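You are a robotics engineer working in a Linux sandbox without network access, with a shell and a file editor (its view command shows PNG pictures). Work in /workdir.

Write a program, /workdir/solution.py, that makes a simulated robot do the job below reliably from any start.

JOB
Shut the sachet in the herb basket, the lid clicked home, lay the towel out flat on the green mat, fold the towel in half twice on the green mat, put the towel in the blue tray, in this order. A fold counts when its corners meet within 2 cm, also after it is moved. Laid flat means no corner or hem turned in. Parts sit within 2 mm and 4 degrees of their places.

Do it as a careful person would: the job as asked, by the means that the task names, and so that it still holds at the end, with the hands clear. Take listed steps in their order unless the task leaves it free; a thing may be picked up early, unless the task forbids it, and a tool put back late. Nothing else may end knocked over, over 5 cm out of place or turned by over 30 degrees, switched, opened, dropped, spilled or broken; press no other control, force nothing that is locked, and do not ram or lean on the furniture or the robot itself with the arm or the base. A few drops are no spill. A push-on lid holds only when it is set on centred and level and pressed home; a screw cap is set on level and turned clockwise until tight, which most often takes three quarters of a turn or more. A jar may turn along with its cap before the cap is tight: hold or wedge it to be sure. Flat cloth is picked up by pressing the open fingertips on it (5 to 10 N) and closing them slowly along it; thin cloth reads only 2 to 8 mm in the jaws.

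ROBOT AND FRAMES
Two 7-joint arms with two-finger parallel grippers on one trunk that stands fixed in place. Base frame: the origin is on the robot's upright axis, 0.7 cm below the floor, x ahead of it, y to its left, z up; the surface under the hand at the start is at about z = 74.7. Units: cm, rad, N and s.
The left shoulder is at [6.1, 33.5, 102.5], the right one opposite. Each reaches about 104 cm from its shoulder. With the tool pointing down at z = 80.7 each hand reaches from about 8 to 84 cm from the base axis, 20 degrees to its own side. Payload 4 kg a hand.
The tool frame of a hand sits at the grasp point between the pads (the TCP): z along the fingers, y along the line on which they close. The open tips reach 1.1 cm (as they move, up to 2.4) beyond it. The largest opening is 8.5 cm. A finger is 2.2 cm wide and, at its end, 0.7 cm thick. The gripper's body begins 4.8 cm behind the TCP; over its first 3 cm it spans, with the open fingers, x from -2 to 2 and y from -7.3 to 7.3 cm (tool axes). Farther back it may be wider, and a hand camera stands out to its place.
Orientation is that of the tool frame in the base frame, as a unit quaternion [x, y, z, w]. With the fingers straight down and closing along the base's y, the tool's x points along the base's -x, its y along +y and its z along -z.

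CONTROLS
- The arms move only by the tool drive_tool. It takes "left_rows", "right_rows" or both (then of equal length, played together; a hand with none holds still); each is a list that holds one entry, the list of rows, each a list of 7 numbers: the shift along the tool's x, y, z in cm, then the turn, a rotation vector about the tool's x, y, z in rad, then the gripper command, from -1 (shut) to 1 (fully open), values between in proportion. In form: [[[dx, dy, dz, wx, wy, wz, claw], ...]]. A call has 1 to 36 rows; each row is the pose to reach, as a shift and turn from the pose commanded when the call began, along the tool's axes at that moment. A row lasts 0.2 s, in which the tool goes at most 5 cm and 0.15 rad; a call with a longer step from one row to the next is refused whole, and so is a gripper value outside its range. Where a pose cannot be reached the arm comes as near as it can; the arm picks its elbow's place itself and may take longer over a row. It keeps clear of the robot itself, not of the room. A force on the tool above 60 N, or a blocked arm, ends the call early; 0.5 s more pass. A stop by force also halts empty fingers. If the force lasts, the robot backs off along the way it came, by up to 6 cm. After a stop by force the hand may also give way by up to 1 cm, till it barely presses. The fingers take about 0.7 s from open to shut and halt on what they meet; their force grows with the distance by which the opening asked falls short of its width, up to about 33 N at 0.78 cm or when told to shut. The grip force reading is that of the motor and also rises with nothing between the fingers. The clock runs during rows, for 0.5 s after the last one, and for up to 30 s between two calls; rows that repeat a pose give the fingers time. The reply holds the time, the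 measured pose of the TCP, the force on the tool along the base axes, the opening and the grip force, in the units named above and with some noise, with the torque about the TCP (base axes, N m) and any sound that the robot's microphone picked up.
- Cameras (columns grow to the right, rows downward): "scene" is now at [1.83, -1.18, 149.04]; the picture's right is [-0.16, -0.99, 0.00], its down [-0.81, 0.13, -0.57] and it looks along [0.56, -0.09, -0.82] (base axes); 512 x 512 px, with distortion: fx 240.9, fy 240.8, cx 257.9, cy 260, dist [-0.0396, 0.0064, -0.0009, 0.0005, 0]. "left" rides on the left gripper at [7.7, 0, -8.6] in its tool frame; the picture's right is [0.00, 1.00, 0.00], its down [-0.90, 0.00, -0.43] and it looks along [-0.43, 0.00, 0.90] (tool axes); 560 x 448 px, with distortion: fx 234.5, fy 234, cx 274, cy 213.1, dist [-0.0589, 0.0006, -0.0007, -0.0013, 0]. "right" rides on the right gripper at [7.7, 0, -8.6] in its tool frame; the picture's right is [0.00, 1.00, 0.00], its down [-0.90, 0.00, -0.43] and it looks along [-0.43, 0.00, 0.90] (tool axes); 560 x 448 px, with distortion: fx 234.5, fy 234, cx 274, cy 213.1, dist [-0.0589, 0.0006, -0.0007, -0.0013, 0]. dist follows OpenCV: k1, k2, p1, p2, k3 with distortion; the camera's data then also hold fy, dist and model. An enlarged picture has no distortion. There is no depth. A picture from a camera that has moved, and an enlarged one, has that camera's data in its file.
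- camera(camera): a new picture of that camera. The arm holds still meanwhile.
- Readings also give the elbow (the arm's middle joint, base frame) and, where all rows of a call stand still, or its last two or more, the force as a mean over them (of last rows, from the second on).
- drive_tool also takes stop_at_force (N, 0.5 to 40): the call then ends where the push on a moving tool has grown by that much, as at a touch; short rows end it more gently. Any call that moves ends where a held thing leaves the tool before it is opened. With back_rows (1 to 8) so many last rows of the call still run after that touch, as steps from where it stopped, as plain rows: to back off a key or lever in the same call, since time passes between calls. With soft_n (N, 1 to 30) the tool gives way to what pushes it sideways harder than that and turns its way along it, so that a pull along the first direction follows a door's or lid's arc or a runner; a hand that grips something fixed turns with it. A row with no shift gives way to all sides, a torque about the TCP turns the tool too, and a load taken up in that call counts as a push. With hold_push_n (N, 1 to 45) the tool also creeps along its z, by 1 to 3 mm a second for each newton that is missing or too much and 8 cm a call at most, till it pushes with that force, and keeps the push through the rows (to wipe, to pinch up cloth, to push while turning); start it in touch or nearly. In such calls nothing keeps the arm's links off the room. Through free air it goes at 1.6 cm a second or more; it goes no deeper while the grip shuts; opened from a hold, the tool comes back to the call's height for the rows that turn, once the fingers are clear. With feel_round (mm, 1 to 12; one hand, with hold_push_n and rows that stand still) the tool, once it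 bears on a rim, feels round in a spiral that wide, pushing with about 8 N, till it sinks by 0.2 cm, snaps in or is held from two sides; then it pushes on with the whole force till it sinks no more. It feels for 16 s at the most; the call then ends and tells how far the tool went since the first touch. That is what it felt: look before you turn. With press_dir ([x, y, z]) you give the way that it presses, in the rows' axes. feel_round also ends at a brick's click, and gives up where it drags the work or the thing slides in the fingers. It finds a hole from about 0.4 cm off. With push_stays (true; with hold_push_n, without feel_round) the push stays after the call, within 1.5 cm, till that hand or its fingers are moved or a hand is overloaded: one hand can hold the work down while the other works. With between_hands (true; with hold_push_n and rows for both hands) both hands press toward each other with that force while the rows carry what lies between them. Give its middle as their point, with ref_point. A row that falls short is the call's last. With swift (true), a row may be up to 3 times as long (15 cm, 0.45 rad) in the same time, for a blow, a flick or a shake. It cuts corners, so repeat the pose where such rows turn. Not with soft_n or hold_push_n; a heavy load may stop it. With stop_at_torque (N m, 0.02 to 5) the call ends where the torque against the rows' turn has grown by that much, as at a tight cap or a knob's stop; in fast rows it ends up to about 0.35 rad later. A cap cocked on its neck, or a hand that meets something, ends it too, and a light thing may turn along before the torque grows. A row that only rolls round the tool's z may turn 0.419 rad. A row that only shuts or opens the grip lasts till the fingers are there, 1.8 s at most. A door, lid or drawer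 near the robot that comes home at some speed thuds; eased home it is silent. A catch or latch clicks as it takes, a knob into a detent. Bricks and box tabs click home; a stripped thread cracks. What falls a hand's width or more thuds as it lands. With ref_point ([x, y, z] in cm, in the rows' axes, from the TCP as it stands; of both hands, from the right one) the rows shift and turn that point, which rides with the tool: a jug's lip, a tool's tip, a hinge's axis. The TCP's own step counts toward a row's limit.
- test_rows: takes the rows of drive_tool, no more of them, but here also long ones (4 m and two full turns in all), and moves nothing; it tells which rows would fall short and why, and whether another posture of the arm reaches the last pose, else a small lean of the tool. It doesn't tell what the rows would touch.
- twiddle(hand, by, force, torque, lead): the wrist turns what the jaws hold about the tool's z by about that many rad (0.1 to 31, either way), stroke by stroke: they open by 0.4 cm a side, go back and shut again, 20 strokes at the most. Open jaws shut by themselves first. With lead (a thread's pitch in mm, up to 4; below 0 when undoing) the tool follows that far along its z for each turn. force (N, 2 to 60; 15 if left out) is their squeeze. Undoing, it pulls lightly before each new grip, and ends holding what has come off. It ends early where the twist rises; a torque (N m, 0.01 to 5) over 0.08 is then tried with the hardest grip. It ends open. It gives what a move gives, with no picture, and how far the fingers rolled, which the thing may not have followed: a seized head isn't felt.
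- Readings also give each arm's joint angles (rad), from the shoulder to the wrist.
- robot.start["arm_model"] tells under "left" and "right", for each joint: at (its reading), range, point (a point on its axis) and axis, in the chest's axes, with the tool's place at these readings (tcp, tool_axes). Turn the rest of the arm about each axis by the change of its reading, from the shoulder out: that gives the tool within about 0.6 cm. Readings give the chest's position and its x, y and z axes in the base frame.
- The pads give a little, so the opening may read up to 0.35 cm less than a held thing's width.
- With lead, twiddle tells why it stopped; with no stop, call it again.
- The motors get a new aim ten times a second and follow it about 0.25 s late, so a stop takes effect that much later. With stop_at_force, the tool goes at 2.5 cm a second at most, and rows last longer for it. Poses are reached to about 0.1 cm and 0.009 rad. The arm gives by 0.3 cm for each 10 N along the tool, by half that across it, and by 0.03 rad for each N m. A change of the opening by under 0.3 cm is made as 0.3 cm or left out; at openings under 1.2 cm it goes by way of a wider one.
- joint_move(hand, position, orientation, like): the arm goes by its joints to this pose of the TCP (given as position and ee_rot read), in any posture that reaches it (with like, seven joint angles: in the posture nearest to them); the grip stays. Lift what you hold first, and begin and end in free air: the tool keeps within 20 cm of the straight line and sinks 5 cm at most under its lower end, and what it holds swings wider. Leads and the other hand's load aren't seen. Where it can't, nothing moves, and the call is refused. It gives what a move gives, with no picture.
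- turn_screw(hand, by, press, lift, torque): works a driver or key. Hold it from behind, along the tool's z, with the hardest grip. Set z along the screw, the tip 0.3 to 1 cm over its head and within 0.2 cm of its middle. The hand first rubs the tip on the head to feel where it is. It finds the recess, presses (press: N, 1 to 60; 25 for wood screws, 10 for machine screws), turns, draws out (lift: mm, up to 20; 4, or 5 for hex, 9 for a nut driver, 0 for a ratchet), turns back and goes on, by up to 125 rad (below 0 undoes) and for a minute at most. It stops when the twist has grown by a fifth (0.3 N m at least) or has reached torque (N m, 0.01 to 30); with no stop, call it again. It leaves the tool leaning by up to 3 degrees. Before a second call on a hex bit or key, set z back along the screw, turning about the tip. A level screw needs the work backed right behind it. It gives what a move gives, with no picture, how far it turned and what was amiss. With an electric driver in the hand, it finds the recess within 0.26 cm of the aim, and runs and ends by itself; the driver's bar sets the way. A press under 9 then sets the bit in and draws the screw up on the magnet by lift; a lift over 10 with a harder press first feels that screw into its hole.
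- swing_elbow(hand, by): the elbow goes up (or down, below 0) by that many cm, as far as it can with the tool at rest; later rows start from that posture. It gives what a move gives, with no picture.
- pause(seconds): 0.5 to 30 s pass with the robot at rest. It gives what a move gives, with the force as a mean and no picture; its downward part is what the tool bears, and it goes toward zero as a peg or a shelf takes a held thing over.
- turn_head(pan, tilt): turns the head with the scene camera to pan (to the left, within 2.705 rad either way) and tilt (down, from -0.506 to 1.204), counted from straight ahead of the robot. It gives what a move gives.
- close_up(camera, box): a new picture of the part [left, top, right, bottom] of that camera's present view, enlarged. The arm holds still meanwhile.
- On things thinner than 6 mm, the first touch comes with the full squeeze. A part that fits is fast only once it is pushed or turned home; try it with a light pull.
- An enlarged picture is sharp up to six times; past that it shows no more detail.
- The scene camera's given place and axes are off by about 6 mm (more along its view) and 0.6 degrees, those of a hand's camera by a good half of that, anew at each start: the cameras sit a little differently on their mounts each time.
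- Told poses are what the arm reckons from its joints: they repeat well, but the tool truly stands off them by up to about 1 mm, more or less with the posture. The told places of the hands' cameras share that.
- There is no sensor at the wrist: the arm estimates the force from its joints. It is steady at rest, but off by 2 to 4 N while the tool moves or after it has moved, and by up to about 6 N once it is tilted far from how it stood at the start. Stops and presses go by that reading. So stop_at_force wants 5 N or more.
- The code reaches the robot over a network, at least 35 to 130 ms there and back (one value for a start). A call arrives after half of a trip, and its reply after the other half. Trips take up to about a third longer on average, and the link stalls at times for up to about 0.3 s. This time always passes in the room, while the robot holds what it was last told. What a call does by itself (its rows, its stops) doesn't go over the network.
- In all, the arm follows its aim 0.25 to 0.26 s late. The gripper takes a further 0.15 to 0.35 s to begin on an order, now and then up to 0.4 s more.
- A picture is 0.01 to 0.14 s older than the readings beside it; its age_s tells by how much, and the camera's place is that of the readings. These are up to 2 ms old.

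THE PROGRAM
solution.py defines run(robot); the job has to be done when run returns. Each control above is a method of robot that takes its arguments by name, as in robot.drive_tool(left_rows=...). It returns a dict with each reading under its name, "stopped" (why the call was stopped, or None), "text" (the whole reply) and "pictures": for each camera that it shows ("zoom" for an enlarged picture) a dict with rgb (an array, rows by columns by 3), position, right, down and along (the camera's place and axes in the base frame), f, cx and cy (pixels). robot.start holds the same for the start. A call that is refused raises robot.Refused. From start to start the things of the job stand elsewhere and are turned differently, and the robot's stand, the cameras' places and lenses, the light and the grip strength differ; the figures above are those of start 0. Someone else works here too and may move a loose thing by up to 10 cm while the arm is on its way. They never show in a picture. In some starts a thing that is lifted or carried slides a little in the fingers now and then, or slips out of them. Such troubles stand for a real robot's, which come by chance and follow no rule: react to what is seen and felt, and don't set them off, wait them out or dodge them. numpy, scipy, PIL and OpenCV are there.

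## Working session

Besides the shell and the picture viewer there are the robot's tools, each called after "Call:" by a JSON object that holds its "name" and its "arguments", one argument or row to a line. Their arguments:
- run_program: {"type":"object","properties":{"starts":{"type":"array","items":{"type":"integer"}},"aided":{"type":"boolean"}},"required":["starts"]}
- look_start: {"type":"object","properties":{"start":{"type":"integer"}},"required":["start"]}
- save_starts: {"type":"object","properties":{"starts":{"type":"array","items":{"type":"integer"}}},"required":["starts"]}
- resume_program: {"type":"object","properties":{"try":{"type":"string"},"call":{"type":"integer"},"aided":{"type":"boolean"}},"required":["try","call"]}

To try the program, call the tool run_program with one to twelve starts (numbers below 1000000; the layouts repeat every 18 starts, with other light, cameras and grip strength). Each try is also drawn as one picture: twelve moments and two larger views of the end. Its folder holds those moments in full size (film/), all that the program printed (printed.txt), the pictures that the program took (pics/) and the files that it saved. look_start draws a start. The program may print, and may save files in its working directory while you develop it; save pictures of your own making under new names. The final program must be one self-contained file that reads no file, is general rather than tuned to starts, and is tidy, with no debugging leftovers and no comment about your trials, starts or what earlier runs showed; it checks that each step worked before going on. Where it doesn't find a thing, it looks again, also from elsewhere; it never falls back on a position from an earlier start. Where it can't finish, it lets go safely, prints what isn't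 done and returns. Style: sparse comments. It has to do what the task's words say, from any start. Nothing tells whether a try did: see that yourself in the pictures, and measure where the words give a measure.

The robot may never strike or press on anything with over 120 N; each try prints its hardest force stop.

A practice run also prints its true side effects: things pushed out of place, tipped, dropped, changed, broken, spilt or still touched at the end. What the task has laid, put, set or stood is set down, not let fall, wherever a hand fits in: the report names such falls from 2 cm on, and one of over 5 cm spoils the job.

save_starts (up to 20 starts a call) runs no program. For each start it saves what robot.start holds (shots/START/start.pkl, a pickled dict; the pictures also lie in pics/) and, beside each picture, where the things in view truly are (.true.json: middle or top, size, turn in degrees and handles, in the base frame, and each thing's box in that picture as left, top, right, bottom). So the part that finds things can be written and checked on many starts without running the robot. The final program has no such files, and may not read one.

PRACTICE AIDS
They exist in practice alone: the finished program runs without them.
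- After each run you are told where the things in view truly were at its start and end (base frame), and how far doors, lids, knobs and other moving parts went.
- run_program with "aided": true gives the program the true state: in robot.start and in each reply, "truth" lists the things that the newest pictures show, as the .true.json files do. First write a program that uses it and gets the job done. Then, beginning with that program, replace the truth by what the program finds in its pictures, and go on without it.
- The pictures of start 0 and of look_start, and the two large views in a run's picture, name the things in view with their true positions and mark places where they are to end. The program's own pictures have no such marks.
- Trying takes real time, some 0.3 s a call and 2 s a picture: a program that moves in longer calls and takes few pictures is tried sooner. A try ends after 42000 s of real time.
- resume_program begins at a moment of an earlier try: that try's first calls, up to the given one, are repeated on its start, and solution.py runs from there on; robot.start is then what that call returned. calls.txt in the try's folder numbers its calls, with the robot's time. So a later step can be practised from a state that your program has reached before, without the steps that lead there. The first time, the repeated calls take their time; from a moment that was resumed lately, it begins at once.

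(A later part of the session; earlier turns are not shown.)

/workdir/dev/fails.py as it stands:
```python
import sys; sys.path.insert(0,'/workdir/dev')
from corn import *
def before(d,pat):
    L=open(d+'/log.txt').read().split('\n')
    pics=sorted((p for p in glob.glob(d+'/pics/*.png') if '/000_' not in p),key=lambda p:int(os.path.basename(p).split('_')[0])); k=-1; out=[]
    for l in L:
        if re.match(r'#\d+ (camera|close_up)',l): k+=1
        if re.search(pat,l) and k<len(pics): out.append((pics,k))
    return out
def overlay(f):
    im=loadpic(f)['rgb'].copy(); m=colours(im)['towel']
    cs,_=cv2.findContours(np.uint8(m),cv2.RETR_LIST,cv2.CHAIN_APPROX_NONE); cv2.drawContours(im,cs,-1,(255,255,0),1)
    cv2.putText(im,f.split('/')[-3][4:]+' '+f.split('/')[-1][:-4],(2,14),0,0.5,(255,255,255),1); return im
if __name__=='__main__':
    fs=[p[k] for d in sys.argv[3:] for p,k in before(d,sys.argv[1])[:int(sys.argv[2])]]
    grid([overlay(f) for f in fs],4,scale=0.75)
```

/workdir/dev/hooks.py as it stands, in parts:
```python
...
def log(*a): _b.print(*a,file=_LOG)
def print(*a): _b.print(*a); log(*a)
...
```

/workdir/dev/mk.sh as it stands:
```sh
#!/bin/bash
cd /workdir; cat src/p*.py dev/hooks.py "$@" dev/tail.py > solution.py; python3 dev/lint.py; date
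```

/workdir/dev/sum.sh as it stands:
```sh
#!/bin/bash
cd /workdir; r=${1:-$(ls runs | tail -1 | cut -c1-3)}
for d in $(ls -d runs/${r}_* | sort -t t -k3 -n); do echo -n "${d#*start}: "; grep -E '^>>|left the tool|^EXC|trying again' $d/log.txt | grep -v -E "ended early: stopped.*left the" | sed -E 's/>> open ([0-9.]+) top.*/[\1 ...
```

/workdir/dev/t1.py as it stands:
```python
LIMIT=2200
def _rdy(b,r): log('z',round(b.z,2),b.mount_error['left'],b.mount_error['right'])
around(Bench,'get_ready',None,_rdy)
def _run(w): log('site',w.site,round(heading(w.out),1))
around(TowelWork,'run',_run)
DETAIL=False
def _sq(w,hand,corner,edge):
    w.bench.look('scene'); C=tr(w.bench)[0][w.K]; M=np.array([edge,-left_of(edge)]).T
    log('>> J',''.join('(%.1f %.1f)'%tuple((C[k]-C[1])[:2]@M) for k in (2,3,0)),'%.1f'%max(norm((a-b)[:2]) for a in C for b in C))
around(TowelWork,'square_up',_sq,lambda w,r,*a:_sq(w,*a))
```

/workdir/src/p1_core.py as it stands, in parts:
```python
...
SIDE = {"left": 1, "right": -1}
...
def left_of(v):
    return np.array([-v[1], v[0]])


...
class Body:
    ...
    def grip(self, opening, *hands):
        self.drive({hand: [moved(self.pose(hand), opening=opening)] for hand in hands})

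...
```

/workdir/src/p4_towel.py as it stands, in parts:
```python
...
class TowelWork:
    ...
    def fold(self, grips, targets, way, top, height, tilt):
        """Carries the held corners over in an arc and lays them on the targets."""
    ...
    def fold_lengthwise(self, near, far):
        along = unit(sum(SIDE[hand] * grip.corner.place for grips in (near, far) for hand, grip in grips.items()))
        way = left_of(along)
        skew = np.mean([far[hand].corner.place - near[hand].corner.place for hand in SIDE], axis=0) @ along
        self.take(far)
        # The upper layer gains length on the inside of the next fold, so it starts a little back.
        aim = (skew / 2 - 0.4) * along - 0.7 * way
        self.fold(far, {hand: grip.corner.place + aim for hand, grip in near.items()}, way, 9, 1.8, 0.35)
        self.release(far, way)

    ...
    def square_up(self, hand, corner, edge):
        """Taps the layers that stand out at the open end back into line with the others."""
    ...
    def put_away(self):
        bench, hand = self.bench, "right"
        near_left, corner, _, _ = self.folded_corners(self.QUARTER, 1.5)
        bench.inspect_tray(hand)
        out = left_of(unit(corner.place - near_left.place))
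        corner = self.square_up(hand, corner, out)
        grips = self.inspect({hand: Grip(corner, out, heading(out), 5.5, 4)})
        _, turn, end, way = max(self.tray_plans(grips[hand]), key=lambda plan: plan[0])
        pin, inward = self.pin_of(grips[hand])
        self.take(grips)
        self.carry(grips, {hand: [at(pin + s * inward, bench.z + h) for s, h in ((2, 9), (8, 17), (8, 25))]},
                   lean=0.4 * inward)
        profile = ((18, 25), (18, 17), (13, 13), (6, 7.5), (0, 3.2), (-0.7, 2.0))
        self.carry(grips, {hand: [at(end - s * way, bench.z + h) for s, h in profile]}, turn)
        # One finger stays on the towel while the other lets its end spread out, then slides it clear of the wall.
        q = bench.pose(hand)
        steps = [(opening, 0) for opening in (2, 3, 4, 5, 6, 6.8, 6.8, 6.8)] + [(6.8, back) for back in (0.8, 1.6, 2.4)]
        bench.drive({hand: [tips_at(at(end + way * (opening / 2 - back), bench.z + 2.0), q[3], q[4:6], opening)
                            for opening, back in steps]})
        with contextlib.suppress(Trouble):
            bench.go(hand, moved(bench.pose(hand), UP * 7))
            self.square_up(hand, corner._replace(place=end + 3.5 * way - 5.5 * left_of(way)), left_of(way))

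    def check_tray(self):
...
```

```bash
cd /workdir && cat > dev/corr.py <<'E'
import re,glob,sys,numpy as np
np.set_printoptions(precision=2,suppress=True,linewidth=200)
rows=[]
for f in sorted(sum((glob.glob(f'runs/{r}_*/log.txt') for r in sys.argv[1:]),[])):
    F1=F2=None
    for l in open(f):
        v=[float(x) for x in re.findall(r'-?\d+\.\d*',l)]
        if l.startswith('>> F1') : F1=v[:6]; F2=None
        if l.startswith('>> F2') and F1 and F2 is None: F2=v[:10]; rows.append([f.split('/')[1],F1,F2,None])
        if l.startswith('>> T') and F2 and rows[-1][3] is None: rows[-1][3]=v[:10]
for n,a,b,t in rows:
    print(f'{n:12} L({a[0]:4} {a[1]:4}) R({a[3]:4} {a[4]:4}) | S({b[0]:4} {b[1]:4}) D({b[3]-b[6]:4.1f} {b[4]-b[7]:4.1f}) top({b[6]:4} {b[7]:4}) {b[9]}', '' if t is None else f'| S({t[0]:4} {t[1]:4}) D({t[3]-t[6]:4.1f} {t[4]-t[7]:4.1f}) top({t[6]:4} {t[7]:4}) {t[9]}')
E
python3 dev/corr.py 043 044 045 048
```

```text
043_start0   L( 0.1  0.7) R( 0.5  0.2) | S( 0.4  0.3) D( 0.2  1.3) top( 0.1 -0.5) 1.3 | S( 0.8  0.8) D( 0.3  1.1) top(-0.4 -0.9) 2.1
043_start1   L( 0.0  0.7) R( 0.0  0.2) | S(-0.2  0.2) D( 0.1  1.2) top( 0.2 -0.0) 1.2 | S(-0.1  0.1) D( 1.0  1.6) top(-0.4 -0.2) 1.8
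043_start13  L( 0.3  0.7) R( 0.4  0.4) | S( 0.3  0.4) D( 0.0  0.9) top( 0.5 -0.1) 0.9 | S( 0.4 -0.2) D( 0.4  1.3) top(-0.2 -0.2) 1.3
043_start15  L( 0.8  0.7) R( 0.8  0.6) | S( 0.7  0.5) D( 0.3  1.7) top( 0.0 -0.7) 1.7 | S( 1.2  1.0) D( 0.2  1.3) top( 0.7  1.2) 2.6
043_start16  L( 0.5  0.9) R( 0.3  0.2) | S( 0.2  0.2) D(-0.1  1.2) top(-0.4 -0.4) 1.2 | S( 0.4  0.2) D( 0.0  1.5) top(-0.3 -0.1) 1.5
043_start2   L( 0.5  0.7) R( 0.5  0.8) | S( 0.5  0.6) D(-0.1  1.3) top(-0.2 -0.2) 1.3 | S( 0.4  0.2) D( 0.5  1.6) top(-0.6 -0.3) 1.7
043_start4   L(-0.9  0.6) R( 0.2  0.1) | S( 0.3  0.3) D(-0.2  1.4) top( 0.5 -0.4) 1.4 | S( 0.8 -4.1) D(-0.9  0.2) top( 1.9 -6.7) 7.0
043_start5   L( 0.2  0.7) R( 1.3  0.7) | S( 0.8  0.7) D( 0.2  1.6) top(-0.1 -1.0) 1.9 | S( 1.0  1.3) D( 0.7  2.1) top(-0.3 -1.3) 2.9
043_start7   L( 0.4  0.9) R( 0.4  0.2) | S( 0.4  0.2) D( 0.0  1.3) top(-0.3 -0.8) 1.3 | S( 0.5 -0.3) D( 0.5  1.7) top(-0.8 -1.3) 1.8
043_start8   L( 1.2  0.7) R( 0.2  0.7) | S( 0.2  0.7) D( 0.7  1.5) top(-0.1  0.4) 1.9 | S(-0.4 -5.8) D( 0.2  0.1) top(-0.2 -8.7) 8.7
043_start8   L( 0.8  0.6) R( 0.7 -0.3) | S( 0.6 -0.3) D( 0.8  1.1) top(-0.2 -0.5) 1.4 
043_start9   L( 0.4  0.2) R(-0.1  0.3) | S(-0.1  0.4) D( 0.5  1.8) top(-0.2 -0.6) 1.8 | S(-0.3 -1.1) D( 0.7  1.7) top(-0.7 -1.4) 1.9
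045_start11  L( 0.6  0.9) R( 0.8  0.5) | S( 0.8  0.4) D( 0.4  0.9) top( 0.0  0.1) 1.0 | S( 0.9  1.0) D( 0.5  0.8) top(-0.3  0.1) 1.5
045_start14  L(-0.8  1.1) R( 1.0  0.5) | S( 0.4  0.6) D(-0.5  0.7) top(-0.4  1.0) 1.9 | S( 0.4  2.1) D(-0.7  1.0) top(-0.4  1.9) 3.1
045_start15  L(-0.6  0.9) R( 0.8  0.4) | S( 0.2  0.5) D(-1.0  1.1) top( 1.0 -0.2) 1.5 
045_start17  L(-1.3  0.9) R( 0.6  0.6) | S( 0.4  0.7) D(-0.4  2.3) top( 0.8 -1.0) 2.3 | S(-0.1  1.0) D( 0.2  2.1) top(-0.2 -0.9) 2.1
045_start3   L(-0.2  0.9) R( 1.7  0.5) | S( 1.8  0.6) D( 0.0  1.4) top( 0.6 -0.3) 1.9 | S( 1.8  0.6) D( 0.2  1.6) top( 0.6  0.1) 1.9
045_start4   L(-0.5  0.8) R( 0.5  0.4) | S( 0.5  0.4) D( 0.0  1.0) top( 0.4  0.0) 1.1 | S( 0.6  2.1) D( 0.5  1.4) top( 0.1  1.8) 3.2
045_start8   L( 0.7  0.9) R(-0.0  0.8) | S(-0.1  0.8) D( 0.2  1.1) top( 0.3  0.6) 1.7 | S( 0.1  0.6) D( 0.6  1.5) top(-0.3 -0.2) 1.5
048_start12  L( 0.1  0.5) R( 0.8  0.4) | S( 0.1  0.5) D( 0.0  1.2) top( 0.1 -0.2) 1.2 | S( 0.3  0.7) D(-0.4  1.1) top( 0.2 -0.0) 1.2
048_start14  L(-0.2  0.9) R( 0.1 -0.0) | S( 0.2  0.2) D(-0.5  1.1) top(-0.0 -0.4) 1.2 | S( 0.5  0.9) D(-0.6  0.8) top( 0.1  0.2) 1.1
048_start17  L( 1.0  0.7) R( 0.4  0.7) | S( 0.3  0.7) D( 0.3  1.7) top(-0.1 -0.4) 1.7 | S( 0.8  1.0) D( 0.9  1.8) top(-0.5 -0.1) 2.0
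048_start18  L( 0.3  0.6) R( 1.0 -0.1) | S( 0.3 -0.1) D( 0.4  1.5) top(-0.2 -0.9) 1.5 | S( 0.6 -0.2) D( 0.9  1.5) top(-0.3 -0.9) 1.7
048_start19  L( 0.4  0.9) R( 0.1  0.6) | S(-0.3  0.6) D( 0.6  1.6) top(-0.1 -0.1) 1.7 | S(-0.2  0.4) D( 0.8  1.7) top(-0.5 -0.6) 1.9
048_start20  L( 1.0  0.4) R( 0.9 -0.4) | S( 0.9 -0.4) D( 0.5  1.5) top( 0.2 -0.1) 1.8 | S( 1.1 -0.1) D( 0.8  1.4) top(-0.0 -0.2) 1.6
048_start21  L( 0.0  1.0) R( 0.5  0.3) | S(-0.2  0.4) D(-0.1  1.0) top(-0.3 -0.4) 1.0 | S(-0.0  1.0) D( 0.3  0.8) top(-1.0  0.3) 1.3
048_start23  L( 1.0  0.6) R( 0.1  0.3) | S(-0.1  0.4) D( 0.1  1.6) top( 0.1 -0.5) 1.6 | S( 0.2  0.1) D( 0.5  1.7) top(-0.3 -0.7) 1.7
048_start24  L(-0.3  0.7) R(-0.0  0.5) | S(-0.0  0.5) D(-0.6  1.2) top( 0.5 -0.1) 1.4 | S(-0.0  0.8) D(-0.3  1.3) top( 0.1  0.1) 1.4
048_start4   L( 0.7  0.4) R( 0.9  0.2) | S( 0.2  0.2) D( 0.7  1.6) top(-0.0 -0.7) 1.7 | S( 0.6  0.7) D( 1.0  1.9) top(-0.1 -0.4) 2.1
048_start7   L( 0.1  0.4) R( 0.4 -0.2) | S(-0.4 -0.3) D( 0.1  1.4) top( 0.1 -0.5) 1.4 | S(-0.1  0.1) D( 0.5  1.6) top( 0.0 -0.5) 1.7
048_start9   L( 1.3  0.6) R(-0.4  0.3) | S(-0.5  0.3) D( 0.7  1.4) top(-0.6  0.1) 1.6 | S(-0.5 -0.1) D( 1.0  1.4) top(-0.9 -0.3) 1.7
```

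```bash
cd /workdir && cat >> dev/corr.py <<'E'
import os
if os.environ.get('REG'):
    R=[r for r in rows if r[2][9]<2.2]
    A=np.array([[1,a[0],a[1],a[3],a[4]] for n,a,b,t in R])
    for name,y in dict(Dout=[b[3]-b[6] for n,a,b,t in R],Dal=[b[4]-b[7] for n,a,b,t in R],Sout=[b[0] for n,a,b,t in R],Sal=[b[1] for n,a,b,t in R],topo=[b[6] for n,a,b,t in R],topa=[b[7] for n,a,b,t in R]).items():
        x=np.linalg.lstsq(A,y,rcond=None)[0]; print(name,x,'sd',np.std(y).round(2),np.std(A@x-y).round(2),len(y))
    print(A.mean(0),A.std(0))
E
REG=1 python3 dev/corr.py 040 041 042 043 044 045 048 | tail -7
```

```text
Traceback (most recent call last):
  File "/workdir/dev/corr.py", line 12, in <module>
    print(f'{n:12} L({a[0]:4} {a[1]:4}) R({a[3]:4} {a[4]:4}) | S({b[0]:4} {b[1]:4}) D({b[3]-b[6]:4.1f} {b[4]-b[7]:4.1f}) top({b[6]:4} {b[7]:4}) {b[9]}', '' if t is None else f'| S({t[0]:4} {t[1]:4}) D({t[3]-t[6]:4.1f} {t[4]-t[7]:4.1f}) top({t[6]:4} {t[7]:4}) {t[9]}')
                                                                                                                                                                                                               ~^^^
IndexError: list index out of range
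```

```bash
cd /workdir && REG=1 python3 dev/corr.py 041 042 043 044 045 048 | tail -7; ls runs/048_start4/pics | tail -40 | tr '\n' ' '; cat dev/det.py
```

```text
Dout [ 0.32  0.56 -0.52  0.14 -0.11] sd 0.49 0.25 35
Dal [ 1.93  0.09 -1.06 -0.01  0.19] sd 0.36 0.22 35
Sout [-0.26  0.11  0.13  0.85  0.04] sd 0.46 0.26 35
Sal [ 0.11 -0.06 -0.05 -0.02  0.93] sd 0.29 0.08 35
topo [ 0.28 -0.32 -0.33  0.09  0.21] sd 0.33 0.28 35
topa [-0.76 -0.    0.77 -0.24  0.27] sd 0.44 0.36 35
[1.   0.33 0.71 0.54 0.34] [0.   0.58 0.26 0.44 0.31]
338_right.json 338_right.png 340_left.json 340_left.png 341_right.json 341_right.png 351_scene.json 351_scene.png 352_zoom.json 352_zoom.png 354_left.json 354_left.png 355_right.json 355_right.png 365_scene.json 365_scene.png 366_zoom.json 366_zoom.png 367_scene.json 367_scene.png 369_right.json 369_right.png 370_scene.json 370_scene.png 372_right.json 372_right.png 378_scene.json 378_scene.png 380_right.json 380_right.png 389_scene.json 389_scene.png 391_right.json 391_right.png 397_scene.json 397_scene.png 399_scene.json 399_scene.png 400_zoom.json 400_zoom.png import sys; sys.path.insert(0,'/workdir/dev')
from fails import *
def lab(f,crop=None):
    im=loadpic(f)['rgb'].copy()
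    cv2.putText(im,f.split('/')[-3][4:]+' '+f.split('/')[-1][:-4],(2,18),0,0.7,(255,255,255),1); return im
if __name__=='__main__':
    fs=[]
    for d in sys.argv[4:]:
        fs+=[p[k] for p,k in before(d,sys.argv[1])]
    grid([lab(f) for f in fs],int(sys.argv[2]),scale=float(sys.argv[3]))
```

```bash
cd /workdir && cp -r src dev/src_ctx5 && python3 - <<'E'
p='src/p4_towel.py'; s=open(p).read()
s=s.replace('''        aim = (skew / 2 - 0.4) * along - 0.7 * way
        self.fold(far, {hand: grip.corner.place + aim for hand, grip in near.items()}, way, 9, 1.8, 0.35)
''','''        targets = {hand: near[hand].corner.place + (skew / 2 - back) * along - 0.85 * way
                   for hand, back in zip(SIDE, (1.15, 0.1))}
        self.fold(far, targets, way, 9, 1.8, 0.35)
''')
s=s.replace('''            self.square_up(hand, corner._replace(place=end + 3.5 * way - 5.5 * left_of(way)), left_of(way))
''','')
open(p,'w').write(s)
E
dev/mk.sh dev/tl.py dev/t1.py
```

```text
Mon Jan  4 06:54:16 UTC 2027
```

Call:
{"name": "run_program", "arguments": {
  "starts": [0,1,2,3,5,6,8,10,11,13,15,16],
  "aided": true
}}

```text
start 0: the program ran to its end; ended at 369 s after 192 calls; force stops 0; side effects: none; picture: runs/050_start0/film.png
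truly, at the start (base frame, cm): herb sachet middle [60.9, -36.9, 76.7], turned -93.0 degrees; basket lid middle [61.1, -29.1, 76.5], turned -93.0 degrees; towel middle [52.4, 12.3, 77.1], its own corners [[62.6, 17.8, 77.7], [58.8, 6.2, 75.0], [58.5, 8.2, 75.6], [40.7, 23.3, 75.0]], 26% lying open; green mat top [67.2, -9.9, 74.7], turned -93.0 degrees; return tray top [48.0, -36.0, 75.1], turned -93.0 degrees; blue tray middle [48.0, -36.0, 76.5], turned -93.0 degrees; herb basket middle [60.8, -44.3, 77.3], turned -93.0 degrees
truly, at the end (base frame, cm): basket lid middle [61.5, -44.3, 80.1], turned -92.0 degrees; towel middle [45.7, -33.7, 76.3], its own corners [[53.3, -41.8, 77.9], [55.2, -41.7, 75.7], [54.6, -40.6, 75.7], [53.6, -41.1, 75.4]], 26% lying open; green mat top [67.2, -9.9, 74.7], turned -93.0 degrees; return tray top [48.0, -36.0, 75.1], turned -93.0 degrees; blue tray middle [48.0, -36.0, 76.5], turned -93.0 degrees; herb basket middle [61.5, -44.3, 77.3], turned -91.0 degrees
the lid isn't in the fingers; trying again
#54 t=97.7 | R [60.97, -44.39, 82.68] F[-0.82, -0.18, 7.91] o=1.6 g=32.5 the right tool went since the first touch: [0.05, 0.02, 0.03]
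#55 t=99.8 | R [61.27, -44.45, 82.25] F[-8.08, 0.97, 34.75] o=1.6 g=32.8 heard: snap
real 931

start 1: the program ran to its end; ended at 760 s after 326 calls; force stops 0; side effects: face towel is still touched; picture: runs/050_start1/film.png
truly, at the start (base frame, cm): herb sachet middle [33.9, -28.2, 76.1], turned 101.0 degrees; basket lid middle [35.7, -35.8, 75.9], turned 101.0 degrees; towel middle [43.0, 25.1, 76.2], its own corners [[53.8, 22.5, 74.6], [47.9, 16.4, 74.4], [45.1, 18.1, 76.0], [43.7, 36.5, 74.4]], 27% lying open; green mat top [61.9, -2.5, 74.1], turned -92.0 degrees; return tray top [46.7, -25.9, 74.5], turned 101.0 degrees; blue tray middle [46.7, -25.9, 75.9], turned 101.0 degrees; herb basket middle [32.3, -21.0, 76.7], turned 101.0 degrees
truly, at the end (base frame, cm): basket lid middle [32.3, -21.0, 79.5], turned 99.0 degrees; towel middle [48.4, -27.6, 76.2], its own corners [[40.6, -23.5, 77.5], [40.4, -23.5, 76.3], [45.0, -23.6, 81.8], [40.1, -22.8, 78.2]], 22% lying open; green mat top [61.9, -2.5, 74.1], turned -92.0 degrees; return tray top [46.7, -25.9, 74.5], turned 101.0 degrees; blue tray middle [46.7, -25.9, 75.9], turned 101.0 degrees; herb basket middle [32.3, -21.0, 76.7], turned 103.0 degrees
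#45 t=94.7 | R [32.32, -20.88, 82.42] F[1.17, 1.24, 8.23] o=1.55 g=44.0 the right tool went since the first touch: [0.03, 0.02, -0.01]
#46 t=96.9 | R [32.39, -20.84, 81.71] F[-2.3, -0.11, 35.8] o=1.55 g=43.6 heard: snap
#74 t=162.0 | L [46.99, 1.85, 126.77] F[2.0, 0.9, -0.2] o=0.23 g=43.1 left hand out of reach, approached as far as the arm can: row 25 (row 25: joint 6 at its end (1 is at the shoulder); short by 0.6 cm and 0.052 rad)
#77 t=170.3 | L [45.67, 2.73, 80.69] F[0.5, -0.8, 2.0] o=5.04 g=0.0 left hand out of reach, approached as far as the arm can: row 1 (row 1: joint 4 at its end (1 is at the shoulder); short by 1.7 cm and 0.122 rad)
a move ended early: out of reach; trying again
#100 t=229.9 | L [48.75, 14.95, 84.49] F[0.7, -0.7, -1.3] o=0.0 g=30.6 stopped in row 3 (left hand): the held thing left the tool
a move ended early: stopped in row 3 (left hand): the held thing left the tool; the commanded pose is now the measured one; trying again
#182 t=421.9 | L [47.03, 1.79, 126.86] F[0.5, 0.4, -0.4] o=0.44 g=44.2 left hand out of reach, approached as far as the arm can: row 27 (row 27: joint 6 at its end (1 is at the shoulder); short by 0.7 cm and 0.07 rad)
#185 t=429.3 | L [45.73, 2.71, 80.57] F[0.9, 0.1, 2.2] o=5.04 g=0.1 left hand out of reach, approached as far as the arm can: row 1 (row 1: joint 4 at its end (1 is at the shoulder); short by 1.7 cm and 0.122 rad)
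a move ended early: out of reach; trying again
EXC TimeoutError() [('attempt', 1116), ('persist', 31), ('put_away', 1086), ('drive', 236), ('call', 1147)]
real 2209

start 2: the program ran to its end; ended at 742 s after 343 calls; force stops 0; side effects: face towel is still touched; picture: runs/050_start2/film.png
truly, at the start (base frame, cm): herb sachet middle [55.7, -39.2, 76.4], turned -91.0 degrees; basket lid middle [55.6, -31.4, 76.1], turned -91.0 degrees; towel middle [41.4, 19.8, 76.5], its own corners [[53.0, 18.3, 74.8], [46.6, 11.0, 74.7], [43.9, 13.1, 77.2], [40.5, 34.1, 74.6]], 27% lying open; green mat top [61.2, -12.0, 74.4], turned -91.0 degrees; return tray top [42.7, -38.7, 74.8], turned -91.0 degrees; blue tray middle [42.7, -38.7, 76.1], turned -91.0 degrees; herb basket middle [55.7, -46.6, 77.0], turned -91.0 degrees
truly, at the end (base frame, cm): basket lid middle [56.2, -46.7, 79.7], turned -91.0 degrees; towel middle [58.9, 7.4, 75.0], its own corners [[67.5, 30.7, 76.0], [59.2, 9.1, 74.6], [58.7, -17.3, 74.7], [42.4, 4.1, 74.9]], 58% lying open; green mat top [61.2, -12.0, 74.4], turned -91.0 degrees; return tray top [42.7, -38.7, 74.8], turned -91.0 degrees; blue tray middle [42.7, -38.7, 76.1], turned -91.0 degrees
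the sachet isn't in the fingers; trying again
#56 t=101.9 | R [55.86, -46.67, 82.04] F[-1.42, 0.62, 8.14] o=1.6 g=24.6 the right tool went since the first touch: [0.04, 0.06, 0.03]
#57 t=104.1 | R [56.1, -46.75, 81.85] F[-9.87, 1.42, 35.99] o=1.6 g=24.7 heard: snap
the towel isn't in the fingers; trying again
#140 t=290.4 | L [59.15, 29.97, 98.97] F[0.6, 0.4, 0.1] o=0.0 g=20.3 | R [50.09, -5.24, 99.1] F[-2.6, 2.4, 0.4] o=0.44 g=24.7 stopped in row 8 (left hand): the held thing left the tool
a move ended early: stopped in row 8 (left hand): the held thing left the tool; the commanded pose is now the measured one; trying again
the towel doesn't lie flat yet; trying again
EXC TimeoutError() [('g', 1167), ('carry', 869), ('move', 253), ('drive', 236), ('call', 1147)]
real 2201

start 3: the program ran to its end; ended at 710 s after 345 calls; force stops 0; side effects: none; picture: runs/050_start3/film.png
truly, at the start (base frame, cm): herb sachet middle [73.7, -30.9, 75.3], turned -76.0 degrees; basket lid middle [71.6, -23.4, 75.0], turned -76.0 degrees; towel middle [51.8, 21.3, 75.4], its own corners [[63.2, 22.2, 73.6], [58.4, 14.3, 73.6], [55.8, 15.3, 75.2], [49.5, 33.4, 73.5]], 27% lying open; green mat top [71.9, -3.2, 73.3], turned -76.0 degrees; return tray top [61.0, -33.8, 73.7], turned -76.0 degrees; blue tray middle [61.0, -33.8, 75.0], turned -76.0 degrees; herb basket middle [75.7, -38.0, 75.9], turned -76.0 degrees
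truly, at the end (base frame, cm): basket lid middle [76.0, -38.1, 78.6], turned -76.0 degrees; towel middle [56.8, -31.6, 74.9], its own corners [[46.1, -26.8, 76.5], [46.0, -27.0, 74.6], [46.1, -28.1, 74.4], [46.4, -27.2, 73.9]], 27% lying open; green mat top [71.9, -3.2, 73.3], turned -76.0 degrees; return tray top [61.0, -33.8, 73.7], turned -76.0 degrees; blue tray middle [61.0, -33.8, 75.0], turned -76.0 degrees
#47 t=79.0 | R [75.91, -38.14, 81.08] F[-4.56, -0.25, 17.08] o=1.59 g=41.0 heard: snap
the towel isn't in the fingers; trying again
the towel isn't in the fingers; trying again
the towel isn't in the fingers; trying again
the towel isn't in the fingers; trying again
the towel isn't in the fingers; trying again
real 2001

start 5: the program ran to its end; ended at 778 s after 368 calls; force stops 0; side effects: face towel is still touched; picture: runs/050_start5/film.png
truly, at the start (base frame, cm): herb sachet middle [65.0, -36.1, 76.5], turned -7.0 degrees; basket lid middle [57.3, -35.3, 76.2], turned -7.0 degrees; towel middle [41.6, 4.1, 76.8], its own corners [[51.3, 8.1, 75.5], [48.9, -1.1, 74.8], [48.0, 0.7, 77.5], [35.2, 16.4, 75.1]], 24% lying open; green mat top [70.6, -17.7, 74.5], turned -76.0 degrees; return tray top [63.2, -48.9, 74.9], turned -7.0 degrees; blue tray middle [63.2, -48.9, 76.2], turned -7.0 degrees; herb basket middle [72.4, -36.8, 77.1], turned -7.0 degrees
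truly, at the end (base frame, cm): basket lid middle [72.7, -36.8, 79.8], turned -6.0 degrees; towel middle [57.6, 10.4, 76.4], its own corners [[51.6, 12.5, 74.8], [62.2, -0.1, 74.8], [54.2, -7.0, 74.8], [51.3, 19.8, 75.7]], 38% lying open; green mat top [70.6, -17.7, 74.5], turned -76.0 degrees; return tray top [63.2, -48.9, 74.9], turned -7.0 degrees; blue tray middle [63.2, -48.9, 76.2], turned -7.0 degrees
#45 t=73.2 | R [72.65, -36.9, 82.08] F[-3.92, -0.55, 16.53] o=1.61 g=30.8 heard: snap
the towel isn't in the fingers; trying again
#130 t=254.4 | L [60.28, 22.64, 84.82] F[0.4, 1.1, 0.1] o=0.0 g=25.1 | R [50.11, -7.81, 84.69] F[-0.9, 0.1, -0.8] o=0.43 g=30.9 stopped in row 3 (left hand): the held thing left the tool
a move ended early: stopped in row 3 (left hand): the held thing left the tool; the commanded pose is now the measured one; trying again
the towel isn't in the fingers; trying again
the towel isn't in the fingers; trying again
the towel isn't in the fingers; trying again
the towel isn't in the fingers; trying again
the towel isn't in the fingers; trying again
the towel isn't where it was; trying again
EXC TimeoutError() [('g', 1167), ('carry', 869), ('move', 253), ('drive', 236), ('call', 1147)]
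real 2222

start 6: the program ran to its end; ended at 551 s after 256 calls; force stops 0; side effects: none; picture: runs/050_start6/film.png
truly, at the start (base frame, cm): herb sachet middle [46.9, -44.9, 76.3], turned 144.0 degrees; basket lid middle [53.3, -49.3, 76.1], turned 144.0 degrees; towel middle [44.7, 14.6, 76.5], its own corners [[56.0, 16.6, 74.7], [50.7, 7.1, 74.6], [49.8, 9.5, 77.7], [41.0, 28.4, 74.6]], 27% lying open; green mat top [67.0, -8.7, 74.3], turned -84.0 degrees; return tray top [54.9, -34.6, 74.7], turned 144.0 degrees; herb basket middle [40.8, -40.6, 76.9], turned 144.0 degrees; blue tray middle [54.9, -34.6, 76.1], turned 144.0 degrees
truly, at the end (base frame, cm): basket lid middle [41.0, -40.7, 79.7], turned 143.0 degrees; towel middle [58.4, -33.9, 76.0], its own corners [[47.8, -37.3, 75.0], [48.0, -38.2, 75.6], [47.0, -37.6, 75.9], [47.0, -37.3, 76.9]], 27% lying open; green mat top [67.0, -8.7, 74.3], turned -84.0 degrees; return tray top [54.9, -34.6, 74.7], turned 144.0 degrees; herb basket middle [41.0, -40.7, 76.9], turned 141.0 degrees; blue tray middle [54.9, -34.6, 76.1], turned 144.0 degrees
#45 t=90.9 | R [41.03, -40.5, 82.27] F[-1.26, -1.2, 6.07] o=1.57 g=44.2 the right tool went since the first touch: [0.04, 0.03, -0.01]
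#46 t=93.1 | R [41.13, -40.52, 81.92] F[-7.03, 0.57, 37.28] o=1.57 g=43.4 heard: snap
the towel doesn't lie flat yet; trying again
real 1538

start 8: the program ran to its end; ended at 443 s after 210 calls; force stops 0; side effects: none; picture: runs/050_start8/film.png
truly, at the start (base frame, cm): herb sachet middle [67.6, -42.3, 76.4], turned -80.0 degrees; basket lid middle [66.0, -34.7, 76.2], turned -80.0 degrees; towel middle [49.1, 15.5, 76.5], its own corners [[60.3, 15.7, 75.2], [55.6, 8.0, 74.7], [52.5, 8.4, 77.2], [45.9, 29.6, 74.7]], 27% lying open; green mat top [67.6, -14.5, 74.4], turned -80.0 degrees; return tray top [54.8, -44.3, 74.8], turned -80.0 degrees; blue tray middle [54.8, -44.3, 76.2], turned -80.0 degrees
truly, at the end (base frame, cm): basket lid middle [69.4, -49.6, 79.8], turned -79.0 degrees; towel middle [50.8, -40.6, 76.1], its own corners [[40.4, -35.8, 77.5], [39.3, -36.3, 76.1], [40.3, -36.5, 75.7], [40.0, -36.0, 75.1]], 26% lying open; green mat top [67.6, -14.5, 74.4], turned -80.0 degrees; return tray top [54.8, -44.4, 74.8], turned -80.0 degrees; blue tray middle [54.8, -44.4, 76.2], turned -80.0 degrees
#45 t=76.7 | R [69.34, -49.68, 82.08] F[-3.2, 1.41, 16.46] o=1.61 g=27.1 heard: snap
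real 1190

start 10: the program ran to its end; ended at 282 s after 151 calls; force stops 0; side effects: none; picture: runs/050_start10/film.png
truly, at the start (base frame, cm): herb sachet middle [68.1, -17.1, 76.5], turned -79.0 degrees; basket lid middle [66.4, -9.5, 76.3], turned -79.0 degrees; towel middle [49.7, 31.7, 76.7], its own corners [[61.1, 35.8, 74.8], [57.0, 25.4, 74.8], [54.9, 27.5, 76.5], [44.2, 45.5, 74.8]], 26% lying open; green mat top [67.7, 10.6, 74.5], turned -79.0 degrees; return tray top [55.3, -19.4, 74.9], turned -79.0 degrees; blue tray middle [55.3, -19.4, 76.3], turned -79.0 degrees; herb basket middle [69.8, -24.3, 77.1], turned -79.0 degrees
truly, at the end (base frame, cm): basket lid middle [70.0, -24.4, 79.9], turned -79.0 degrees; towel middle [51.2, -16.6, 76.1], its own corners [[40.9, -11.3, 75.3], [40.7, -13.5, 75.5], [40.3, -12.1, 75.5], [40.1, -11.9, 76.2]], 27% lying open; green mat top [67.7, 10.6, 74.5], turned -79.0 degrees; return tray top [55.3, -19.4, 74.9], turned -79.0 degrees
#45 t=74.1 | R [69.95, -24.44, 82.36] F[-5.48, -0.16, 17.73] o=1.6 g=26.7 heard: snap
real 726

start 11: the program ran to its end; ended at 432 s after 211 calls; force stops 0; side effects: none; picture: runs/050_start11/film.png
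truly, at the start (base frame, cm): herb sachet middle [51.7, -45.1, 76.5], turned -167.0 degrees; basket lid middle [59.3, -43.2, 76.2], turned -167.0 degrees; towel middle [46.3, 14.5, 76.8], its own corners [[56.4, 17.2, 76.7], [52.5, 8.0, 74.8], [53.3, 10.6, 75.7], [37.1, 27.1, 74.8]], 24% lying open; green mat top [61.7, -6.3, 74.5], turned -86.0 degrees; return tray top [49.1, -32.3, 74.9], turned -167.0 degrees; blue tray middle [49.1, -32.3, 76.2], turned -167.0 degrees; herb basket middle [44.5, -46.9, 77.1], turned -167.0 degrees
truly, at the end (base frame, cm): basket lid middle [45.0, -47.1, 79.9], turned -166.0 degrees; towel middle [50.1, -28.9, 76.1], its own corners [[45.8, -40.4, 76.1], [45.2, -39.2, 77.2], [45.4, -39.2, 75.2], [46.3, -39.5, 75.7]], 26% lying open; green mat top [61.7, -6.3, 74.5], turned -86.0 degrees; return tray top [49.1, -32.4, 74.9], turned -167.0 degrees; herb basket middle [45.0, -47.1, 77.1], turned -165.0 degrees; blue tray middle [49.1, -32.4, 76.2], turned -167.0 degrees
#52 t=91.8 | R [44.74, -47.04, 82.32] F[0.14, -1.08, 8.82] o=1.59 g=23.4 the right tool went since the first touch: [0.06, 0.02, 0.02]
#53 t=93.9 | R [44.89, -47.12, 82.03] F[-6.45, 2.63, 37.55] o=1.59 g=24.1 heard: snap
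#80 t=161.6 | L [52.95, 1.2, 126.15] F[0.8, -1.2, -0.6] o=0.43 g=23.1 left hand out of reach, approached as far as the arm can: row 31 (row 31: joint 6 at its end (1 is at the shoulder); short by 2.8 cm and 0.105 rad)
a move ended early: out of reach; trying again
the towel isn't in the fingers; trying again
real 1119

start 13: the program ran to its end; ended at 442 s after 217 calls; force stops 0; side effects: none; picture: runs/050_start13/film.png
truly, at the start (base frame, cm): herb sachet middle [68.4, -33.6, 76.5], turned -80.0 degrees; basket lid middle [66.8, -26.0, 76.3], turned -80.0 degrees; towel middle [50.2, 15.4, 76.6], its own corners [[62.0, 16.5, 74.8], [57.1, 8.3, 74.8], [53.9, 9.2, 76.1], [47.0, 27.8, 74.8]], 28% lying open; green mat top [68.5, -5.8, 74.5], turned -80.0 degrees; return tray top [55.6, -35.6, 74.9], turned -80.0 degrees; blue tray middle [55.6, -35.6, 76.3], turned -80.0 degrees
truly, at the end (base frame, cm): basket lid middle [70.3, -39.3, 79.9], turned -80.0 degrees; towel middle [52.7, -37.3, 76.1], its own corners [[63.7, -41.6, 75.6], [62.8, -42.2, 75.2], [62.9, -42.0, 77.3], [63.7, -41.9, 76.1]], 26% lying open; green mat top [68.5, -5.8, 74.5], turned -80.0 degrees; return tray top [55.7, -35.5, 74.9], turned -80.0 degrees; blue tray middle [55.7, -35.5, 76.3], turned -80.0 degrees
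#45 t=80.1 | R [70.53, -40.38, 82.2] F[-0.12, -0.19, 6.41] o=1.61 g=27.5 the right tool went since the first touch: [0.33, 0.57, -0.88] heard: snap stopped in row 8 (right hand): it sank and bears again, or is held from two sides
real 1140

start 15: the program ran to its end; ended at 725 s after 334 calls; force stops 0; side effects: none; picture: runs/050_start15/film.png
truly, at the start (base frame, cm): herb sachet middle [35.4, -50.6, 75.0], turned 122.0 degrees; basket lid middle [39.7, -57.1, 74.8], turned 122.0 degrees; towel middle [50.2, 9.6, 75.1], its own corners [[61.2, 8.2, 73.3], [55.7, 1.6, 73.3], [52.6, 2.2, 74.6], [49.3, 23.2, 73.3]], 27% lying open; green mat top [62.4, -17.6, 73.0], turned -92.0 degrees; return tray top [46.6, -44.0, 73.4], turned 122.0 degrees; blue tray middle [46.6, -44.0, 74.8], turned 122.0 degrees; herb basket middle [31.3, -44.4, 75.6], turned 122.0 degrees
truly, at the end (base frame, cm): basket lid middle [31.4, -45.0, 78.4], turned 123.0 degrees; towel middle [50.0, -44.1, 74.7], its own corners [[38.8, -43.1, 73.7], [38.7, -44.3, 74.1], [38.3, -43.2, 74.6], [38.5, -42.2, 75.5]], 26% lying open; green mat top [62.4, -17.6, 73.0], turned -92.0 degrees; return tray top [46.6, -44.0, 73.4], turned 122.0 degrees; herb basket middle [31.4, -45.0, 75.6], turned 123.0 degrees; blue tray middle [46.6, -44.0, 74.8], turned 122.0 degrees
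#51 t=86.6 | R [31.11, -44.46, 80.64] F[-0.61, 0.64, 8.54] o=1.56 g=35.4 the right tool went since the first touch: [-0.41, -0.02, -0.3] heard: snap stopped in row 8 (right hand): it sank and bears again, or is held from two sides
the towel doesn't lie flat yet; trying again
real 2022

start 16: the program ran to its end; ended at 558 s after 266 calls; force stops 0; side effects: none; picture: runs/050_start16/film.png
truly, at the start (base frame, cm): herb sachet middle [72.4, -42.7, 75.9], turned -99.0 degrees; basket lid middle [73.4, -34.9, 75.7], turned -99.0 degrees; towel middle [41.6, 22.2, 76.2], its own corners [[52.9, 23.0, 74.8], [48.4, 14.9, 74.2], [45.6, 15.9, 75.9], [39.1, 34.5, 74.5]], 26% lying open; green mat top [68.4, -7.0, 73.9], turned -81.0 degrees; return tray top [59.6, -40.4, 74.3], turned -99.0 degrees; blue tray middle [59.6, -40.4, 75.7], turned -99.0 degrees
truly, at the end (base frame, cm): basket lid middle [72.1, -50.3, 79.3], turned -98.0 degrees; towel middle [57.1, -38.3, 75.5], its own corners [[65.4, -45.8, 75.2], [65.3, -46.3, 74.6], [64.5, -46.6, 76.4], [66.3, -46.5, 75.2]], 27% lying open; green mat top [68.4, -7.0, 73.9], turned -81.0 degrees; return tray top [59.7, -40.4, 74.3], turned -99.0 degrees; blue tray middle [59.7, -40.4, 75.7], turned -99.0 degrees
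#45 t=92.7 | R [71.47, -50.14, 81.83] F[-1.22, -0.19, 8.21] o=1.59 g=33.5 the right tool went since the first touch: [-0.01, 0.03, -0.04]
#46 t=94.9 | R [71.84, -50.19, 81.48] F[-7.05, 0.41, 32.57] o=1.59 g=33.8 heard: snap
the towel isn't in the fingers; trying again
the towel doesn't lie flat yet; trying again
real 1534
```

```bash
cd /workdir && python3 dev/corr.py 050; dev/sum.sh | sed -E 's/\([-0-9. ]+\)//g; s/top [0-9.]+ \[[0-9. ]+\]//g'
```

```text
050_start0   L(-0.3  1.0) R( 0.3  0.5) | S( 0.5  0.4) D(-0.5  1.0) top( 0.2 -0.1) 1.2 | S( 0.5  1.0) D( 0.2  1.9) top(-0.7 -0.3) 1.9
050_start1   L(-0.7  1.3) R( 0.6  0.4) | S( 0.0  0.5) D(-0.7  0.4) top( 0.2  0.5) 1.1 
050_start10  L( 0.4  1.6) R( 1.9 -0.2) | S( 1.9 -0.1) D( 0.4  0.0) top(-0.0 -0.2) 1.9 | S( 2.1  0.6) D( 0.3 -0.2) top( 0.4  0.9) 2.2
050_start11  L( 0.3  0.5) R( 0.7 -0.5) | S( 0.4 -0.4) D(-0.1  1.1) top(-0.2 -0.8) 1.1 | S( 0.8  0.5) D( 0.3  1.4) top(-0.2 -0.1) 1.3
050_start13  L(-0.4  1.1) R( 1.2  0.1) | S( 0.4  0.2) D(-0.6  0.6) top( 0.7 -0.0) 0.8 | S( 0.5  1.0) D( 0.0  0.8) top( 0.2  0.1) 1.1
050_start15  L( 0.8  1.2) R( 1.0 -0.1) | S( 1.1 -0.0) D( 0.7  1.0) top(-0.4 -0.8) 1.7 | S( 0.9  0.8) D( 0.7  0.8) top(-0.9 -0.3) 2.1
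050_start16  L( 0.2  0.6) R( 1.2 -0.2) | S( 0.3 -0.2) D( 0.1  1.4) top(-0.4 -0.4) 1.4 | S( 0.5  0.0) D( 0.3  1.8) top(-0.4 -0.8) 1.8
050_start3   L( 1.1  1.2) R( 1.2 -0.3) | S( 1.3 -0.2) D( 0.5  0.6) top(-0.1 -0.4) 1.4 | S( 0.8  0.5) D( 0.2  0.1) top(-0.5  0.2) 1.3
050_start6   L( 0.7  1.0) R( 1.1 -0.3) | S( 0.8 -0.1) D( 0.3  0.9) top(-0.6 -0.7) 1.5 | S( 0.7  0.6) D( 0.1  0.2) top(-0.6  0.5) 1.3
050_start8   L( 1.2  1.0) R( 0.8 -0.4) | S( 0.5 -0.4) D( 0.4  1.3) top(-0.1 -0.9) 1.3 | S( 0.5 -0.2) D( 0.3  1.1) top(-0.1 -0.4) 1.2
0: the lid isn't in the fingers; trying again [0.26] l3 [0.45] l1 [0.53] l1 r3 [0.67] l0+2.7 r3 [0.97] l1 r2 [1.0] o 0.46 0.46 F1   o 0.68 F2  max 1.2  J  1.2 J  1.0 o 1.52 T  max 1.9  
1: [0.27] l2+9.9 [0.39] l0 a move ended early: out of reach; trying again [0.23] l2+4.8 [0.33] l0 SLIP [0.33] l2+4.9 [0.35] l0+4.8 [0.34] l2+4.7 [0.38] l1 [0.35] l3 [0.42] l1 a move ended early: out of reach; trying again [0.19] l0 [0.35] l2 [0.41] l0+9.5 [0.39] l2+3.3 [0.5] l3 r0 [0.94] l3 r0 [1.0] o 0.57 0.4 F1   o 0.63 F2  max 1.1  J  1.1 J  1.1 o 1.36 EXC TimeoutError() [('attempt', 1116), ('persist', 31), ('put_away', 1086), ('drive', 236), ('call', 1147)] 
2: the sachet isn't in the fingers; trying again [0.27] l2+10.0 [0.42] l0 [0.47] l0 r2 EMPTY [0.46] l2 [0.35] l0 [0.45] l0 r2 SLIP [0.31] l0 [0.4] l0 r2+6.5 [0.38] l0 [0.45] l0 r2 [0.37] l3+6.8 [0.47] l1+3.0 [0.43] l1+2.4 r3+3.7 [0.56] l0 the towel doesn't lie flat yet; trying again [0.49] l0 r2 [0.65] l0 [0.5] l0 r2 [0.6] l0 [0.5] l0 r2 [0.6] l0 r3 EXC TimeoutError() [('g', 1167), ('carry', 869), ('move', 253), ('drive', 236), ('call', 1147)] 
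3: [0.27] l2+10.0 [0.43] l2+7.4 r0 [0.57] l2 [0.37] l2 r0 EMPTY [0.37] l0 [0.53] l0 r2 EMPTY [0.53] l2+2.9 EMPTY [0.54] l2 EMPTY [0.54] l3 [0.47] l1+4.0 [0.43] l1 r3 [0.57] l1 [0.46] l1 r3 EMPTY [0.46] l3+7.1 [0.39] l1+4.8 [0.43] l1+4.6 r3 [0.55] l0 r3 [1.0] o 0.55 0.35 F1   o 0.67 F2  max 1.4  J  1.4 J  1.5 o 1.39 T  max 1.3  
5: [0.24] l0 [0.42] l2 [0.35] l0 [0.45] l0 r2 EMPTY [0.46] l2 [0.41] l2 r0 SLIP [0.41] l1+5.4 [0.4] l1+8.3 [0.46] l3 [0.47] l3 r1 [0.57] l3 [0.45] l3 r1 EMPTY [0.45] l1+3.5 [0.49] l1+3.6 r3 EMPTY [0.49] l2+3.8 [0.45] l2+4.6 r0 [0.63] l2+4.5 [0.47] l1+5.5 [0.47] l1+3.7 r3+2.2 EMPTY [0.47] l3 [0.61] l2+8.3 r1 EMPTY [0.61] l2+8.0 r1 EMPTY [0.61] MOVED [0.61] l0+16.2 EXC TimeoutError() [('g', 1167), ('carry', 869), ('move', 253), ('drive', 236), ('call', 1147)] 
6: [0.27] l0+4.7 [0.48] l0+4.9 r2 [0.54] l1 r2 [0.59] l1 r2 [0.6] l0 [0.43] l2+5.2 [0.33] l0+8.8 [0.37] l2 the towel doesn't lie flat yet; trying again [0.35] l2 r0 [0.58] l3 r0 [1.0] o 0.38 0.61 F1   o 0.64 F2  max 1.5  J  1.5 J  1.5 o 1.34 T  max 1.3  
8: [0.27] l2+9.5 [0.48] l0 [0.48] l0 r2 [0.42] l3 [0.49] l1 [0.51] l1 r3 [0.68] l0 r3 [1.0] o 0.43 0.43 F1   o 1.13 F2  max 1.3  J  1.3 J  1.1 o 1.51 T  max 1.2  
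10: [0.26] l3 [0.51] l3 r1+5.1 [0.7] l3 r0 [0.99] o 0.46 0.49 F1   o 0.8 F2  max 1.9  J  1.9 J  1.9 o 1.44 T  max 2.2  
11: [0.24] l3 [0.39] l1+7.1 a move ended early: out of reach; trying again [0.2] l2 [0.49] l2 r0+2.8 EMPTY [0.51] l0 [0.36] l0 r2 [0.61] l1 r2 [0.99] o 0.43 0.43 F1   o 0.75 F2  max 1.1  J  1.1 J  0.9 o 1.57 T  max 1.3  
13: [0.28] l2+10.0 [0.44] l0 [0.45] l0 r2 [0.63] l3 [0.49] l3 r1+5.9 [0.59] l2 r1 [0.97] l3 r0 [1.0] o 0.43 0.43 F1   o 0.67 F2  max 0.8  J  0.8 J  0.8 o 1.49 T  max 1.1  
15: [0.27] l2+9.6 [0.42] l0 [0.3] l2+4.3 [0.4] l1+8.6 [0.32] l3 [0.45] l1+5.8 [0.44] l3+3.2 [0.41] l1+7.1 the towel doesn't lie flat yet; trying again [0.44] l3+8.3 [0.44] l1+9.1 [0.45] l3+8.1 [0.33] l0+9.4 [0.4] l2 [0.37] l2 r0 [0.66] l3 r0 [0.99] o 0.56 0.32 F1   o 0.68 F2  max 1.7  J  1.7 J  1.7 o 1.36 T  max 2.1  
16: [0.26] l2+9.8 [0.37] l0 [0.45] l0 r2 EMPTY [0.45] l2+4.4 [0.36] l1+9.8 [0.4] l3 [0.65] l2 r1+11.6 [0.68] l2 r0+9.5 [0.74] l3 [0.57] l3 r1 [0.58] l2 r1 the towel doesn't lie flat yet; trying again [1.0] o 0.45 0.45 F1   o 0.69 F2  max 1.4  J  1.4 J  1.5 o 1.56 T  max 1.8  
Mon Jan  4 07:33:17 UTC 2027
```

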